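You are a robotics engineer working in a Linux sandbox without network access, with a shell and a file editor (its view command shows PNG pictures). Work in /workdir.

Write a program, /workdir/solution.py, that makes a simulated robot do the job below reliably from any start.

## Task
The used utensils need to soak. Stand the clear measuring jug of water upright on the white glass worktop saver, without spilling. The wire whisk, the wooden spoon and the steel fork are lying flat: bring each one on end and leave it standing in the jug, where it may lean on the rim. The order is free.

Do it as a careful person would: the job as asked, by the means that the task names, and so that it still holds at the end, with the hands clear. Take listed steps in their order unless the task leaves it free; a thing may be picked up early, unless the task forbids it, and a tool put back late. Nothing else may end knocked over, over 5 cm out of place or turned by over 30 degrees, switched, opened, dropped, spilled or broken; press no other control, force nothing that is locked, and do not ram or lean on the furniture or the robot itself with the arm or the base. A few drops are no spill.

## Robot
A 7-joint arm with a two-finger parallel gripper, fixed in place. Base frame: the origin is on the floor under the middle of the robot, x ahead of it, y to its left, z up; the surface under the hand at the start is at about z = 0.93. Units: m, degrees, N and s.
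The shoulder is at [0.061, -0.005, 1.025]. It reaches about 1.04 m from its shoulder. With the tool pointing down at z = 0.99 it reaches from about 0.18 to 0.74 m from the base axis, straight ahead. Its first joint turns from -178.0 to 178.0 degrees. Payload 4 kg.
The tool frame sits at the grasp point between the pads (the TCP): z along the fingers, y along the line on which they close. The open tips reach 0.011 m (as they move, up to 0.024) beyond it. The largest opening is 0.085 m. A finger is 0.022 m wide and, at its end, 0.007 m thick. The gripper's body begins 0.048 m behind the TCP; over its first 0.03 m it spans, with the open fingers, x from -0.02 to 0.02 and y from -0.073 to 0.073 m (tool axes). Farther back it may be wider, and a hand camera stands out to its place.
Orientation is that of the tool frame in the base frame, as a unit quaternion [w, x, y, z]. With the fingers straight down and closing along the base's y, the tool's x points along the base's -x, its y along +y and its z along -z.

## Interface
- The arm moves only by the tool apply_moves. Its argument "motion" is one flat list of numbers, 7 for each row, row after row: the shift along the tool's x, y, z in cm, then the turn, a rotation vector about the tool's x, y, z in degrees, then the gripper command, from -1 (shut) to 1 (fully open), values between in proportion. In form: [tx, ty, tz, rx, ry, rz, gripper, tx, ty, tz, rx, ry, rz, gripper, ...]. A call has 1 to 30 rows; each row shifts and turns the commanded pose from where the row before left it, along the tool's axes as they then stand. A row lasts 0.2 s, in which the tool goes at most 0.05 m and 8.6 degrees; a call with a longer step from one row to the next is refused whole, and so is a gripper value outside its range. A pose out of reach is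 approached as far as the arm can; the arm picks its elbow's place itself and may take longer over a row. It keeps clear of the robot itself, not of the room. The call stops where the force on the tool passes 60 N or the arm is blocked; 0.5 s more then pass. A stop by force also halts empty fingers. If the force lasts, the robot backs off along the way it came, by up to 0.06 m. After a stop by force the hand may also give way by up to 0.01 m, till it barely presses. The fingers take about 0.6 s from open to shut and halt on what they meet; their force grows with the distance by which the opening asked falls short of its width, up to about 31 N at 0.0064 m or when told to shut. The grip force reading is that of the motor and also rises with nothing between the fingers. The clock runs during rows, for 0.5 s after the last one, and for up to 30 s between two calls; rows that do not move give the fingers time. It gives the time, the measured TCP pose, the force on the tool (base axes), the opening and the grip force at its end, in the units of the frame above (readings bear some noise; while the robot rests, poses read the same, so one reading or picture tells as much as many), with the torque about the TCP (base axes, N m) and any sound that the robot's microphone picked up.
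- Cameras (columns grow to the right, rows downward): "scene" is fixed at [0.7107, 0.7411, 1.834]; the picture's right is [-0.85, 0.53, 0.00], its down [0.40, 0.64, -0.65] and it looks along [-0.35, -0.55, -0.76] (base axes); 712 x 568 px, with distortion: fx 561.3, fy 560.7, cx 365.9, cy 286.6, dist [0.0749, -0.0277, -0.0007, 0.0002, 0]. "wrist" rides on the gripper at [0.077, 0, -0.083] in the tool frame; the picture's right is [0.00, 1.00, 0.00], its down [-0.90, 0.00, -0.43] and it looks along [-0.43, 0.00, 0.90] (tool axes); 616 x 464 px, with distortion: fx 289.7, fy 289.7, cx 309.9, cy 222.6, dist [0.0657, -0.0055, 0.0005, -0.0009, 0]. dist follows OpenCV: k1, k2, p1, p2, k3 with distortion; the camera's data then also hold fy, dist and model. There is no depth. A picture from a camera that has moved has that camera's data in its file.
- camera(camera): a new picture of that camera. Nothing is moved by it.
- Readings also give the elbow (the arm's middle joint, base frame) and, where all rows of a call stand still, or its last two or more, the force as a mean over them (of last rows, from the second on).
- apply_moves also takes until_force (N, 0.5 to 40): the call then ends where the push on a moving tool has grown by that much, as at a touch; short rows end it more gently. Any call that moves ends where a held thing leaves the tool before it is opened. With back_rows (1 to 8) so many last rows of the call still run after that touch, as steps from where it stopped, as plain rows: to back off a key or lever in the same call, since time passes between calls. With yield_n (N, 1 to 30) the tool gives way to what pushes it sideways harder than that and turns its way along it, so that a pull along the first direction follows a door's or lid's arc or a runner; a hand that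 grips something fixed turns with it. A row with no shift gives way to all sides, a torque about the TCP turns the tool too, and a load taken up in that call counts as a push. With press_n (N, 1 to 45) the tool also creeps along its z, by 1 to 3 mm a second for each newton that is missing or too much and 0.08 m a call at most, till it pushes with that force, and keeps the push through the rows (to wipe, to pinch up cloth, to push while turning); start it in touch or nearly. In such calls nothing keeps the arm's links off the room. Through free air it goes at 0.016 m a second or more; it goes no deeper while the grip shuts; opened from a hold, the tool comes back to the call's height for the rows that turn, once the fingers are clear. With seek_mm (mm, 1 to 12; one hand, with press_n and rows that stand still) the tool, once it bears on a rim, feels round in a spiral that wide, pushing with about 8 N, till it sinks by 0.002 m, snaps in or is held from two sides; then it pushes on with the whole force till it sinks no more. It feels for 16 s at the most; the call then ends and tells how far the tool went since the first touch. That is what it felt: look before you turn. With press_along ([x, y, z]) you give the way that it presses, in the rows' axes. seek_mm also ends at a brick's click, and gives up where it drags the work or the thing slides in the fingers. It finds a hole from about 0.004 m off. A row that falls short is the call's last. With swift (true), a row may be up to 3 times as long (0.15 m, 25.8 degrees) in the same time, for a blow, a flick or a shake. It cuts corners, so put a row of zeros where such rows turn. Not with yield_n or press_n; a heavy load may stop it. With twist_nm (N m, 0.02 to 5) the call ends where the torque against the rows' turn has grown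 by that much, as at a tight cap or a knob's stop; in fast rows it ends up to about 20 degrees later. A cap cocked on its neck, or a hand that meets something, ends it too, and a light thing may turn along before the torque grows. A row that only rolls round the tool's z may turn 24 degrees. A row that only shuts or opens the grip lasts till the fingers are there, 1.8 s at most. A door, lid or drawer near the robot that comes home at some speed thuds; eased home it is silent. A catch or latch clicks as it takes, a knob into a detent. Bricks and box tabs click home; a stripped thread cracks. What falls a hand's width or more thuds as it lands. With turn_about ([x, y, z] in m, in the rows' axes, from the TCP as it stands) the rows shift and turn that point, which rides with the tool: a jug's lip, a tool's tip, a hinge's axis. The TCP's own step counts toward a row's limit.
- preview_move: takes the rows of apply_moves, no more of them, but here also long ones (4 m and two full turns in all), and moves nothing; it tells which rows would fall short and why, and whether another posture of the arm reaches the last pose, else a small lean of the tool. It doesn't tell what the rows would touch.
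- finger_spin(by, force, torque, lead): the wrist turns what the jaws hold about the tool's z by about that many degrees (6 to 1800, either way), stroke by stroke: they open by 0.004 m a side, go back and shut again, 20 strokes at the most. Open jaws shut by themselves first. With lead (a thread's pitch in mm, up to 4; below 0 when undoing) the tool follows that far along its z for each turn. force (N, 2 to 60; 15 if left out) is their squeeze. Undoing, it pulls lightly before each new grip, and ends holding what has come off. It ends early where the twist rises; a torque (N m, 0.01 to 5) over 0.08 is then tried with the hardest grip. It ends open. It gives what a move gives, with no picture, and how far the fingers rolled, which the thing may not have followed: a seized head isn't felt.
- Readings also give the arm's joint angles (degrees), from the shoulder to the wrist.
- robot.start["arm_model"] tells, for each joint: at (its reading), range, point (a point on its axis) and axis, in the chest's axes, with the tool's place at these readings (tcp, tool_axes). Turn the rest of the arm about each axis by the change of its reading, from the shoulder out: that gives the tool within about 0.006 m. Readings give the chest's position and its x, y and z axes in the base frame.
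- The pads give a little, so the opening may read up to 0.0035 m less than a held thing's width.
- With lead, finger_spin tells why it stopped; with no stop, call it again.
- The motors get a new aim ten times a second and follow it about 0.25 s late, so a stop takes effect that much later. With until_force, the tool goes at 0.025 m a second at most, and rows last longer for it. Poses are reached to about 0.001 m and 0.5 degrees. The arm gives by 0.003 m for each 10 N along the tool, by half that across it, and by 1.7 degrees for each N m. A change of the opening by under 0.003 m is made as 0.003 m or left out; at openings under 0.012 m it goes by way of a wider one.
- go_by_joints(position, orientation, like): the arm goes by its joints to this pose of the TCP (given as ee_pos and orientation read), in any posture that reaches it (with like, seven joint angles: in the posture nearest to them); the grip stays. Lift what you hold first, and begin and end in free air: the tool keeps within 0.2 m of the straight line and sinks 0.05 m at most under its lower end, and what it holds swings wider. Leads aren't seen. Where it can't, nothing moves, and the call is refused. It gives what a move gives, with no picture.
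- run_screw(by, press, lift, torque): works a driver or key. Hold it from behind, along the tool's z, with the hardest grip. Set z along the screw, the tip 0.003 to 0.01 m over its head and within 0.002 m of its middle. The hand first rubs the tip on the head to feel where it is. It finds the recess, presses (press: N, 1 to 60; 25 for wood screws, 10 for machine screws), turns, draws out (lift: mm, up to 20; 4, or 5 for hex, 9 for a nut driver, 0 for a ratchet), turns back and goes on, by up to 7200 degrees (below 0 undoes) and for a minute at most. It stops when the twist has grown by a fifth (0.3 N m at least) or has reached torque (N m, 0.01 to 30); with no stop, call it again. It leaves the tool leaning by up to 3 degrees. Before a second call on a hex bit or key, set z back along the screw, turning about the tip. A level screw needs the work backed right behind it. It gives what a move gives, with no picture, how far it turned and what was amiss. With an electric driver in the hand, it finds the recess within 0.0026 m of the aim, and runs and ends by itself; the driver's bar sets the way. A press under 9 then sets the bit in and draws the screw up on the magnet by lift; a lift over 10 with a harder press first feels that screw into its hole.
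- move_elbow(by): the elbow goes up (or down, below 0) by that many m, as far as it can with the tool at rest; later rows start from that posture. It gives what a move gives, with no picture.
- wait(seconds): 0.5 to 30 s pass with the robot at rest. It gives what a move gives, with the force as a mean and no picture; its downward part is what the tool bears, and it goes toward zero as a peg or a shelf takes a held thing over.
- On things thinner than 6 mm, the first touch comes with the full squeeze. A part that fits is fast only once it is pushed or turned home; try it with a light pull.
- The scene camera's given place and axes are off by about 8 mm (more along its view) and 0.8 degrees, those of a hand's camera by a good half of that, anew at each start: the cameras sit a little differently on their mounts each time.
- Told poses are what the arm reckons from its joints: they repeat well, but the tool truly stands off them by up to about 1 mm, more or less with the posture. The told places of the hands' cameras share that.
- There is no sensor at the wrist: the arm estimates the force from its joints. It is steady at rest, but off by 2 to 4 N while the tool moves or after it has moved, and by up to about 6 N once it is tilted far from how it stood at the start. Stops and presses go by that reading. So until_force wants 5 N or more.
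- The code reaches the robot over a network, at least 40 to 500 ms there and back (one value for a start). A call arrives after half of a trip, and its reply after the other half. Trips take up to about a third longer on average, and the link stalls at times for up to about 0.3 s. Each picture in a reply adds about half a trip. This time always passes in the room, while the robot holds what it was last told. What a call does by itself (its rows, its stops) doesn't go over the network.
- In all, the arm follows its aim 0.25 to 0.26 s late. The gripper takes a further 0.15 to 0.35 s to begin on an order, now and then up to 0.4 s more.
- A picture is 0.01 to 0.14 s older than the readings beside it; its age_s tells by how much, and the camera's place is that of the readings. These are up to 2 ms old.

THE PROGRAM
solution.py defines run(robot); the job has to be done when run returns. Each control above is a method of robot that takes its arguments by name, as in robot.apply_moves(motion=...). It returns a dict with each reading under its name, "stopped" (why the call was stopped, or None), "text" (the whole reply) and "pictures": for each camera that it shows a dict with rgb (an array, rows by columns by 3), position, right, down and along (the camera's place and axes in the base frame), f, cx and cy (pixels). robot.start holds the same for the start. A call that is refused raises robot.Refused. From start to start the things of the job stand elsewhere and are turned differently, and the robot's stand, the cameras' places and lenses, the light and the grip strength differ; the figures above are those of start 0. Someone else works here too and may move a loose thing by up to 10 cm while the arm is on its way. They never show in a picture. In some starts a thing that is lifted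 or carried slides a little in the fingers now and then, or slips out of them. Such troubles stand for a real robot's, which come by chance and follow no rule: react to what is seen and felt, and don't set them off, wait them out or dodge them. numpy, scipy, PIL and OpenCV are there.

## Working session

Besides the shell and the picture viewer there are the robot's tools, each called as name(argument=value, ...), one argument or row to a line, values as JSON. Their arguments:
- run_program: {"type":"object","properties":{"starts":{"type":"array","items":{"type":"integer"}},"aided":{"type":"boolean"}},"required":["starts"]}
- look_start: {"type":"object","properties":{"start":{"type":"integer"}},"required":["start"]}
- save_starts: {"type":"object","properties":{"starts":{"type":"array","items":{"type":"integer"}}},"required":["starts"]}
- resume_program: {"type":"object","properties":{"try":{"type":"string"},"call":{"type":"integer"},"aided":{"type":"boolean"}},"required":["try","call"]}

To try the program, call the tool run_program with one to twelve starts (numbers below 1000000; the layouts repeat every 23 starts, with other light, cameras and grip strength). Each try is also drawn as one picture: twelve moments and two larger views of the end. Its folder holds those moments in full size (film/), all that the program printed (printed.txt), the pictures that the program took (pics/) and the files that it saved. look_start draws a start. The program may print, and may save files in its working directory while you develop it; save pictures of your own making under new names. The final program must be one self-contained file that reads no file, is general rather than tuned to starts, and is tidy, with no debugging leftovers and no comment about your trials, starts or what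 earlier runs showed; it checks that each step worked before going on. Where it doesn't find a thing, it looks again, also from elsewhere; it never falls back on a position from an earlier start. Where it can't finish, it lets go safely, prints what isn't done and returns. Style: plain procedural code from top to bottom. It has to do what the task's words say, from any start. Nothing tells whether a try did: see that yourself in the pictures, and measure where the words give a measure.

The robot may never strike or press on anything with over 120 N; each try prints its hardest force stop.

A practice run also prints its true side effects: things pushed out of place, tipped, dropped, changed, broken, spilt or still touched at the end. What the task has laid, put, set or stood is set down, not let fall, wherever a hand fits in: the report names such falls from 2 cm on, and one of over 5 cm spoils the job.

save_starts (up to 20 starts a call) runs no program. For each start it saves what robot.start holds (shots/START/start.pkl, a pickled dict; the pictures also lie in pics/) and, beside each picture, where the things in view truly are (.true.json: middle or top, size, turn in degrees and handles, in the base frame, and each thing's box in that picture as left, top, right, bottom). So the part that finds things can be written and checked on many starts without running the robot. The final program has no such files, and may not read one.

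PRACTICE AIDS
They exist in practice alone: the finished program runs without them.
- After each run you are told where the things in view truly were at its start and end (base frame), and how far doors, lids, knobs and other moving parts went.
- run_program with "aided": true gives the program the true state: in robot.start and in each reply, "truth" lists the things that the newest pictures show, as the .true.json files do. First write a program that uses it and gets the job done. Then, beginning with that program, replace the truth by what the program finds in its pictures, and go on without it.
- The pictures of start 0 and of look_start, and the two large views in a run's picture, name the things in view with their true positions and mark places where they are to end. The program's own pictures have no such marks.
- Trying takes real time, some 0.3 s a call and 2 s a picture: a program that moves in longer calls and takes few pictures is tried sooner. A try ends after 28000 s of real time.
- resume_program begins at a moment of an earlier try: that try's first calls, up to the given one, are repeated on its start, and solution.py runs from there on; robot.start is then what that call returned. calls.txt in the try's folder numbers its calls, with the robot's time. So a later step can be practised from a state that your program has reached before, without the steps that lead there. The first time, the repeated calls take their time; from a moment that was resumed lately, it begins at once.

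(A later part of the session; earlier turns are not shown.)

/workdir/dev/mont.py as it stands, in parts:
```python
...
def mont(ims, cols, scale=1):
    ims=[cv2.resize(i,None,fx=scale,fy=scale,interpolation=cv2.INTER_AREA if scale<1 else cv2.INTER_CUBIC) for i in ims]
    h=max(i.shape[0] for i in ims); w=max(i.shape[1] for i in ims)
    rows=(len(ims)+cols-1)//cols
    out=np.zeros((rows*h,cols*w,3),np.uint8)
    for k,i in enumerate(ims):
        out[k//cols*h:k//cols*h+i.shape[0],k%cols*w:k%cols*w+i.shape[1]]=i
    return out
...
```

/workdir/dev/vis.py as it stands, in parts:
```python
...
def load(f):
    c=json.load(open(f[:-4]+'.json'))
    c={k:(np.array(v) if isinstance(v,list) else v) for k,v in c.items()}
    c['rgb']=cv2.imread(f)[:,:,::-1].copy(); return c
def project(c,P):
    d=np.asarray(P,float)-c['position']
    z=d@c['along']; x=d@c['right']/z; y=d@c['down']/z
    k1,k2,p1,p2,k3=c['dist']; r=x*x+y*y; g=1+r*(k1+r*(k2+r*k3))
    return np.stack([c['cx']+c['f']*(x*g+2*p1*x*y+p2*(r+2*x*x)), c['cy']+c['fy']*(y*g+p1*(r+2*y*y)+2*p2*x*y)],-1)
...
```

```bash
cd /workdir && cat dev/vis.py dev/mont.py; cat shots/0/pics/000_scene.true.json | python3 -c "
import json,sys
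d=json.load(sys.stdin)
for t in (d if isinstance(d,list) else d.get('things',d)):
    s=json.dumps(t)
    if any(k in s for k in ('jug','fork','spoon','whisk','saver','mug')): print(s)
"; ls shots/0/pics
```

```text
import json, cv2, numpy as np
def load(f):
    c=json.load(open(f[:-4]+'.json'))
    c={k:(np.array(v) if isinstance(v,list) else v) for k,v in c.items()}
    c['rgb']=cv2.imread(f)[:,:,::-1].copy(); return c
def project(c,P):
    d=np.asarray(P,float)-c['position']
    z=d@c['along']; x=d@c['right']/z; y=d@c['down']/z
    k1,k2,p1,p2,k3=c['dist']; r=x*x+y*y; g=1+r*(k1+r*(k2+r*k3))
    return np.stack([c['cx']+c['f']*(x*g+2*p1*x*y+p2*(r+2*x*x)), c['cy']+c['fy']*(y*g+p1*(r+2*y*y)+2*p2*x*y)],-1)
def patch(c,o,a,b,ra,rb,res):
    A=np.arange(ra[0],ra[1],res);B=np.arange(rb[0],rb[1],res)
    P=np.array(o)+A[None,:,None]*np.array(a)+B[:,None,None]*np.array(b)
    uv=project(c,P).astype(np.float32)
    im=cv2.remap(c['rgb'],uv[...,0],uv[...,1],cv2.INTER_CUBIC)[:,:,::-1]
    im=np.ascontiguousarray((255*(im/255.)**0.7).astype(np.uint8))
    for k in range(int(np.ceil(ra[0]*100)),int(ra[1]*100)+1):
        x=int(round((k/100-ra[0])/res)); cv2.line(im,(x,0),(x,14 if k%5==0 else 7),(0,255,255))
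        if k%2==0: cv2.putText(im,str(k),(x-6,28),0,0.4,(0,255,255))
    for k in range(int(np.ceil(rb[0]*100)),int(rb[1]*100)+1):
        y=int(round((k/100-rb[0])/res)); cv2.line(im,(0,y),(14 if k%5==0 else 7,y),(0,255,255)); cv2.putText(im,str(k),(16,y+4),0,0.4,(0,255,255))
    return im
def hd(d): return np.array([np.cos(np.radians(d)),np.sin(np.radians(d)),0])
import pickle, numpy as np, cv2, sys
def mont(ims, cols, scale=1):
    ims=[cv2.resize(i,None,fx=scale,fy=scale,interpolation=cv2.INTER_AREA if scale<1 else cv2.INTER_CUBIC) for i in ims]
    h=max(i.shape[0] for i in ims); w=max(i.shape[1] for i in ims)
    rows=(len(ims)+cols-1)//cols
    out=np.zeros((rows*h,cols*w,3),np.uint8)
    for k,i in enumerate(ims):
        out[k//cols*h:k//cols*h+i.shape[0],k%cols*w:k%cols*w+i.shape[1]]=i
    return out
if __name__=='__main__':
    for cam in ('scene','wrist'):
        for g in range(2):
            ims=[]
            for s in range(g*12,g*12+12):
                d=pickle.load(open(f'shots/{s}/start.pkl','rb'))
                im=d['pictures'][cam]['rgb'][:,:,::-1].copy()
                cv2.putText(im,str(s),(5,30),0,1,(0,255,255),2)
                ims.append(im)
            cv2.imwrite(f'dev/m_{cam}{g}.png',mont(ims,4,0.7))
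{"name": "measuring jug", "centre": [0.408, 0.009, 1.002], "size": [0.173, 0.12, 0.145], "yaw": 86.0, "tilt": 0, "foot_top_z": [0.93, 1.075], "handles": [[0.413, 0.09, 1.01]], "box": [270, 203, 333, 298]}
{"name": "glass worktop saver", "centre": [0.668, -0.225, 0.933], "size": [0.3, 0.43, 0.007], "yaw": -179.0, "tilt": 0, "foot_top_z": [0.93, 0.937], "box": [54, 181, 258, 362]}
{"name": "whisk", "centre": [0.241, 0.098, 0.957], "size": [0.289, 0.056, 0.053], "yaw": 89.0, "tilt": 0, "foot_top_z": [0.93, 0.983], "handles": [[0.242, 0.018, 0.944]], "box": [363, 229, 447, 311]}
{"name": "wooden spoon", "centre": [0.411, 0.317, 0.938], "size": [0.299, 0.048, 0.016], "yaw": 0.0, "tilt": 0, "foot_top_z": [0.93, 0.946], "handles": [[0.352, 0.317, 0.936]], "box": [317, 348, 460, 434]}
{"name": "fork", "centre": [0.308, 0.537, 0.935], "size": [0.19, 0.024, 0.011], "yaw": 176.0, "tilt": 0, "foot_top_z": [0.93, 0.941], "box": [471, 426, 573, 492]}
000_scene.json
000_scene.png
000_scene.true.json
000_wrist.json
000_wrist.png
000_wrist.true.json
```

```bash
cd /workdir
ls runs/010_start12/pics | grep png | tr '\n' ' '; python3 - <<'E'
import sys; sys.path.insert(0,'dev')
from mont import *
import glob
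fs=sorted(glob.glob('runs/010_start12/pics/*wrist.png'))
cv2.imwrite('dev/a.png',mont([cv2.imread(f) for f in fs[1:7]],3))
E
```

```text
000_scene.png 000_wrist.png 004_wrist.png 006_wrist.png 009_wrist.png 011_wrist.png 014_wrist.png 016_wrist.png 021_wrist.png 025_wrist.png 033_wrist.png 035_wrist.png 036_scene.png 042_wrist.png 044_wrist.png 048_wrist.png 052_scene.png 057_wrist.png 059_wrist.png 063_wrist.png 068_wrist.png 069_scene.png 081_wrist.png 083_wrist.png 085_scene.png 090_wrist.png 092_wrist.png 095_wrist.png 099_scene.png 104_wrist.png 106_wrist.png 109_wrist.png 113_scene.png 118_wrist.png 120_wrist.png 123_wrist.png 128_wrist.png 129_scene.png 154_wrist.png 156_wrist.png 158_scene.png 162_wrist.png 164_wrist.png 167_wrist.png 172_wrist.png 173_scene.png 
```

View /workdir/dev/a.png

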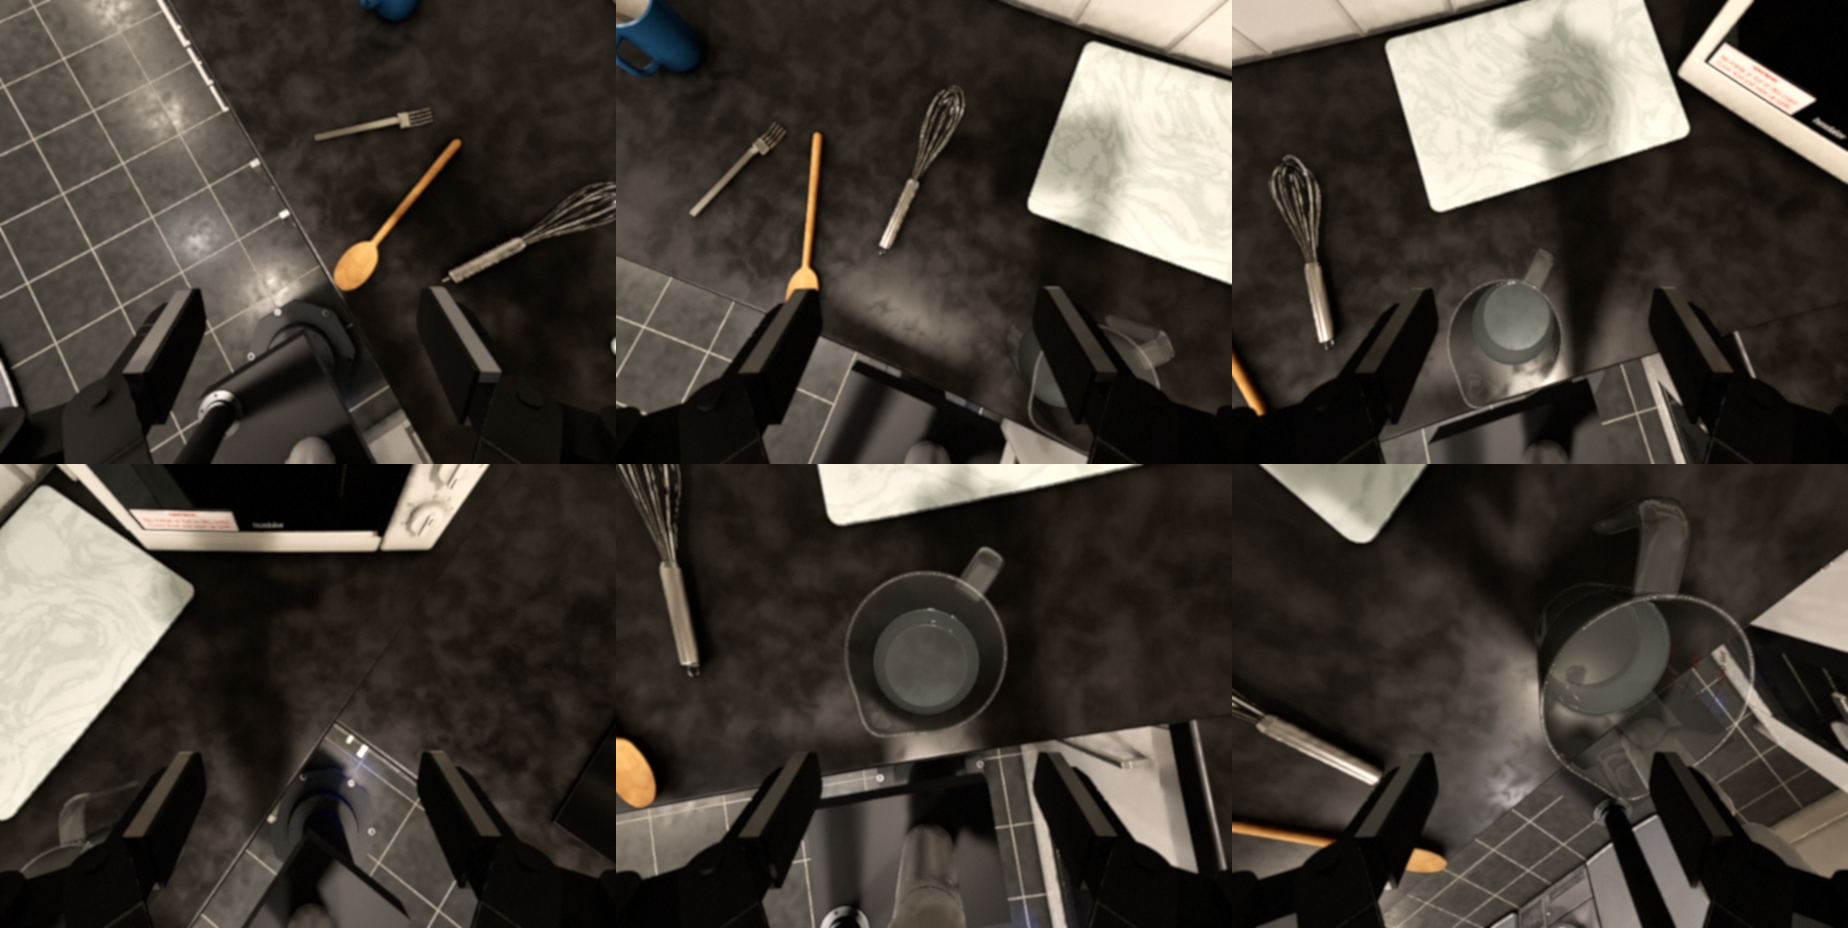

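```bash
cd /workdir && cat > dev/lay.py <<'E'
import json,numpy as np,pickle
def things(s):
    T={}
    for c in('wrist','scene'):
        d=json.load(open(f'shots/{s}/pics/000_{c}.true.json'))
        for t in (d if isinstance(d,list) else d.get('things',d)): T[t['name']]=t
    return T
def hd(d): return np.array([np.cos(np.radians(d)),np.sin(np.radians(d)),0])
w=lambda a:(a+180)%360-180
if __name__=='__main__':
  for s in range(23):
    T=things(s); o='%2d'%s
    for n,at in(('wooden spoon',-.065),('fork',-.067),('whisk',-.085),('measuring jug',-.0145),('glass worktop saver',0)):
        if n not in T: o+=' | %s ?'%n[:2]; continue
        t=T[n]; g=np.array(t['centre'])+at*hd(t['yaw'])-[.06,0,0]; a=np.degrees(np.arctan2(g[1],g[0]))
        o+=' | %s r%.2f a%4.0f y%4.0f'%(n[:2],np.hypot(*g[:2]),a,w(t['yaw']+(180 if at<-.05 else 0)-a))
    print(o)
  print(sorted({n for s in range(23) for n in things(s)}))
E
python3 dev/lay.py
```

```text
 0 | wo r0.43 a  48 y 132 | fo r0.62 a  59 y -63 | wh r0.18 a   4 y -95 | me r0.35 a  -1 y  87 | gl r0.65 a -20 y-159
 1 | wo r0.57 a  38 y -38 | fo r0.70 a  63 y -38 | wh r0.37 a  16 y 174 | me r0.24 a -18 y  67 | gl r0.65 a -20 y-159
 2 | wo r0.50 a  53 y-156 | fo r0.56 a  41 y  57 | wh r0.31 a   6 y -97 | me r0.48 a -17 y-170 | gl r0.73 a -14 y-165
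 3 | wo r0.51 a  20 y -37 | fo r0.44 a  53 y 179 | wh r0.48 a   8 y  -3 | me r0.39 a -19 y -11 | gl r0.70 a -19 y-160
 4 | wo r0.61 a  35 y -19 | fo r0.54 a  54 y-179 | wh r0.48 a  19 y 175 | me r0.39 a -13 y 106 | gl r0.74 a -18 y-161
 5 | wo r0.61 a  32 y -29 | fo r0.73 a  51 y  23 | wh r0.46 a  19 y -40 | me r0.37 a -37 y 145 | gl r0.68 a -15 y-164
 6 | wo r0.67 a  25 y -27 | fo r0.73 a  39 y   5 | wh r0.48 a  20 y  -4 | me r0.39 a -15 y-116 | gl r0.72 a -16 y  16
 7 | wo r0.47 a  42 y -24 | fo r0.58 a  72 y  34 | wh r0.50 a  18 y -18 | me r0.28 a -18 y-170 | gl r0.61 a -15 y   8
 8 | wo r0.66 a  40 y -35 | fo r0.70 a  56 y -29 | wh r0.47 a  39 y  93 | me r0.37 a -13 y -32 | gl r0.67 a -11 y-168
 9 | wo r0.57 a  40 y   8 | fo r0.71 a  43 y -41 | wh r0.30 a  23 y 159 | me r0.40 a -44 y  54 | gl r0.65 a -20 y-159
10 | wo r0.64 a  32 y -27 | fo r0.68 a  44 y -78 | wh r0.38 a  33 y 155 | me r0.26 a  10 y-100 | gl r0.60 a -13 y-164
11 | wo r0.48 a  36 y 130 | fo r0.63 a  66 y 116 | wh r0.48 a  10 y  -8 | me r0.37 a -20 y -51 | gl r0.70 a -19 y-160
12 | wo r0.55 a  41 y -21 | fo r0.60 a  57 y 103 | wh r0.47 a  28 y 149 | me r0.33 a  -9 y -34 | gl r0.68 a -15 y-164
13 | wo r0.43 a  53 y 118 | fo r0.60 a  54 y 104 | wh r0.32 a  24 y 173 | me r0.31 a -22 y 147 | gl r0.68 a -15 y-164
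14 | wo r0.49 a  42 y 134 | fo r0.75 a  45 y  22 | wh r0.43 a  14 y-175 | me r0.38 a -24 y   7 | gl r0.73 a -14 y-165
15 | wo r0.52 a  40 y -22 | fo r0.72 a  45 y -51 | wh r0.31 a  26 y 171 | me r0.40 a -15 y 166 | gl r0.68 a -15 y-164
16 | wo r0.47 a  50 y-154 | fo r0.62 a  47 y-156 | wh r0.53 a  18 y-111 | me r0.38 a -24 y 162 | gl r0.73 a -14 y-165
17 | wo r0.49 a  46 y 139 | fo r0.69 a  43 y -75 | wh r0.33 a  30 y 167 | me r0.33 a  -4 y 104 | gl r0.68 a -15 y-164
18 | wo r0.70 a  40 y  -1 | fo r0.47 a  61 y-157 | wh r0.46 a  33 y 146 | me r0.38 a -31 y-110 | gl r0.68 a -15 y-164
19 | wo r0.50 a  35 y -47 | fo r0.68 a  48 y -50 | wh r0.34 a  25 y 152 | me r0.40 a -22 y 109 | gl r0.68 a -15 y-164
20 | wo r0.45 a  48 y 147 | fo r0.61 a  60 y  90 | wh r0.38 a  37 y 140 | me r0.31 a   1 y-106 | gl r0.67 a  -5 y   3
21 | wo r0.41 a  -8 y 138 | fo r0.53 a   9 y 133 | wh r0.29 a -21 y 158 | me r0.37 a -79 y-160 | gl r0.71 a -63 y-161
22 | wo r0.61 a  30 y -37 | fo r0.49 a  59 y 156 | wh r0.56 a  21 y -21 | me r0.38 a   6 y-130 | gl r0.68 a -15 y-164
['fork', 'glass worktop saver', 'lower microwave door', 'measuring jug', 'upper microwave door', 'whisk', 'wooden spoon']
```

```bash
cd /workdir && cat > dev/top.py <<'E'
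import sys; sys.path.insert(0,'dev')
from vis import *; from mont import mont; from lay import things
ims=[]
for s in range(23):
    c=load(f'shots/{s}/pics/000_scene.png')
    T=things(s); g=T['glass worktop saver']; a=0 if s!=21 else -45
    A=np.arange(0.1,1.0,0.003);B=np.arange(0.95,-0.1,-0.003)
    P=np.array([0,0,.93])+A[None,:,None]*hd(a)+B[:,None,None]*hd(a+90)
    uv=project(c,P).astype(np.float32)
    im=cv2.remap(c['rgb'],uv[...,0],uv[...,1],cv2.INTER_CUBIC)[:,:,::-1]
    im=np.ascontiguousarray((255*(im/255.)**0.7).astype(np.uint8))
    cv2.circle(im,(int((0.06-0.1)/.003),int(.95/.003)),int(.69/.003),(0,255,0),1)
    cv2.putText(im,str(s),(5,25),0,.8,(0,255,255),2); ims.append(im)
cv2.imwrite('dev/a.png',mont(ims,6))
E
python3 dev/top.py
```

```text
(no output)
```

View /workdir/dev/a.png

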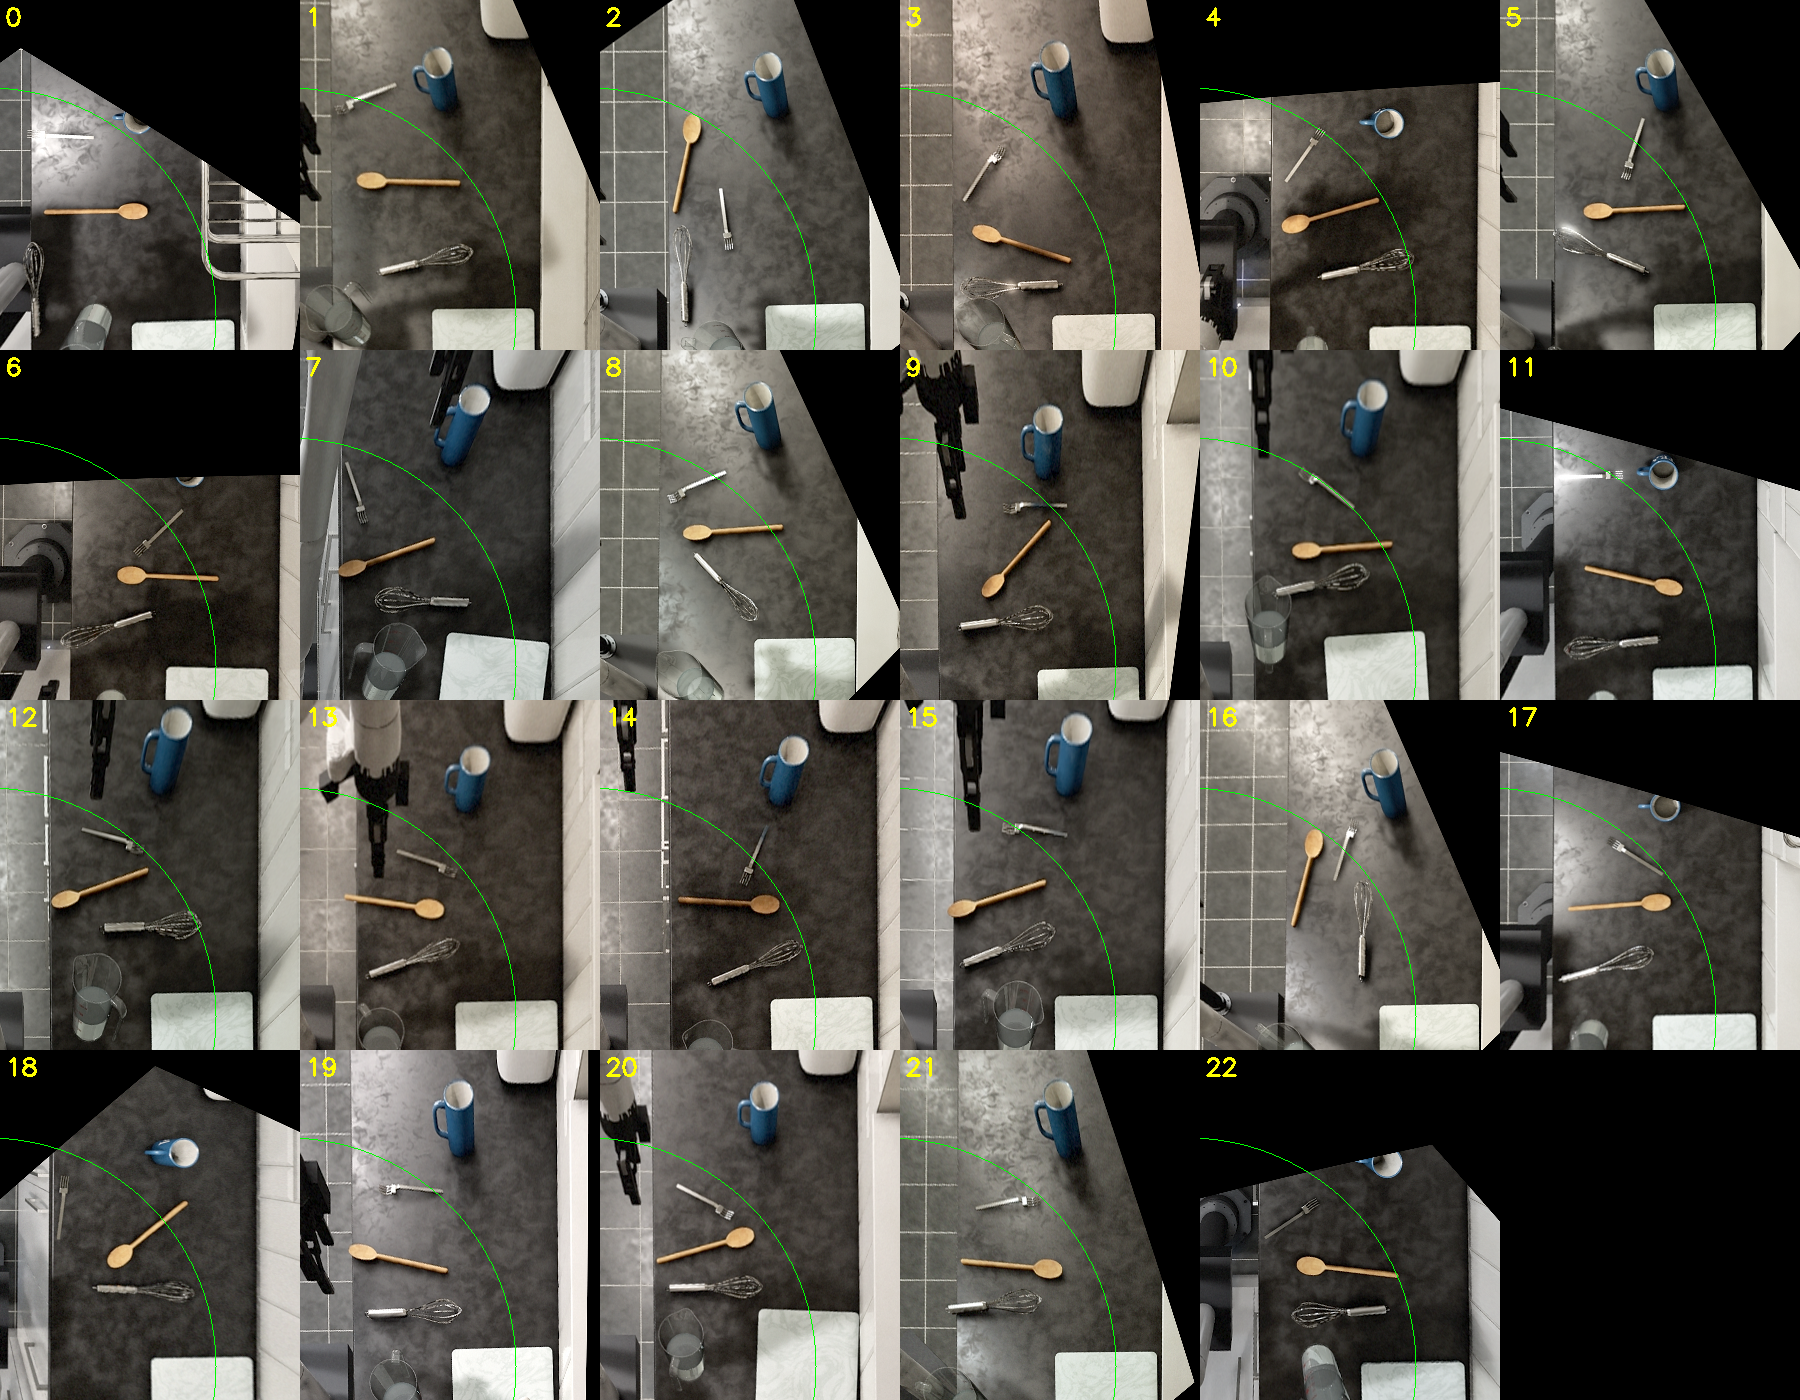

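```bash
cd /workdir && python3 - <<'E'
import sys; sys.path.insert(0,'dev')
from mont import *
fs=['shots/0/pics/000_scene.png','shots/17/pics/000_scene.png','shots/9/pics/000_scene.png','runs/010_start12/pics/068_wrist.png','runs/010_start12/pics/081_wrist.png','runs/010_start12/pics/083_wrist.png']
cv2.imwrite('dev/a.png',mont([cv2.imread(f) for f in fs],3,0.85))
E
```

```text
(no output)
```

View /workdir/dev/a.png

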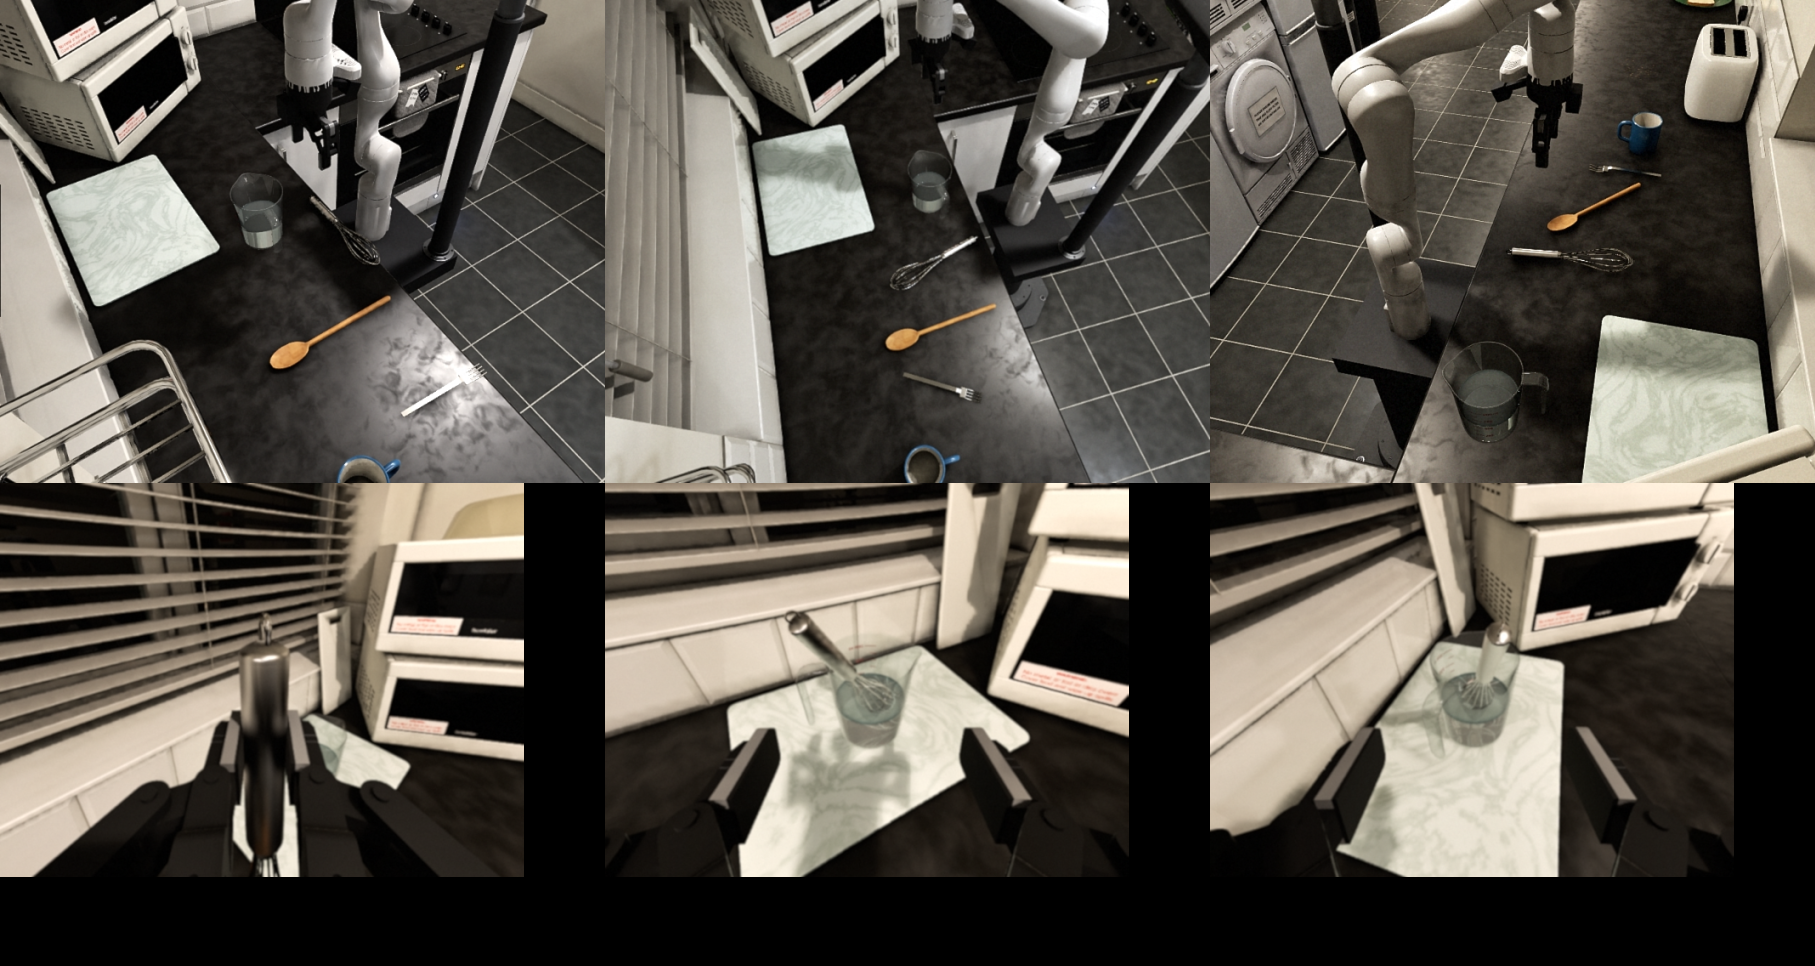

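```bash
cd /workdir && python3 - <<'E'
import sys; sys.path.insert(0,'dev')
from mont import *
fs=['runs/010_start12/pics/%03d_wrist.png'%k for k in (90,92,95,104,106,109)]
cv2.imwrite('dev/a.png',mont([cv2.imread(f) for f in fs],3,0.8))
E
sed -n 84,97p runs/010_start12/calls.txt | cut -c1-150
```

```text
84 155.8 s apply_moves
85 162.2 s apply_moves
86 162.4 s camera
87 164.7 s apply_moves
88 164.9 s camera
89 166.3 s apply_moves
90 168.8 s apply_moves
91 169.0 s camera
92 170.5 s apply_moves
93 176.8 s apply_moves
94 177.0 s camera
95 178.4 s wait
96 180.1 s apply_moves
97 187.4 s apply_moves
```

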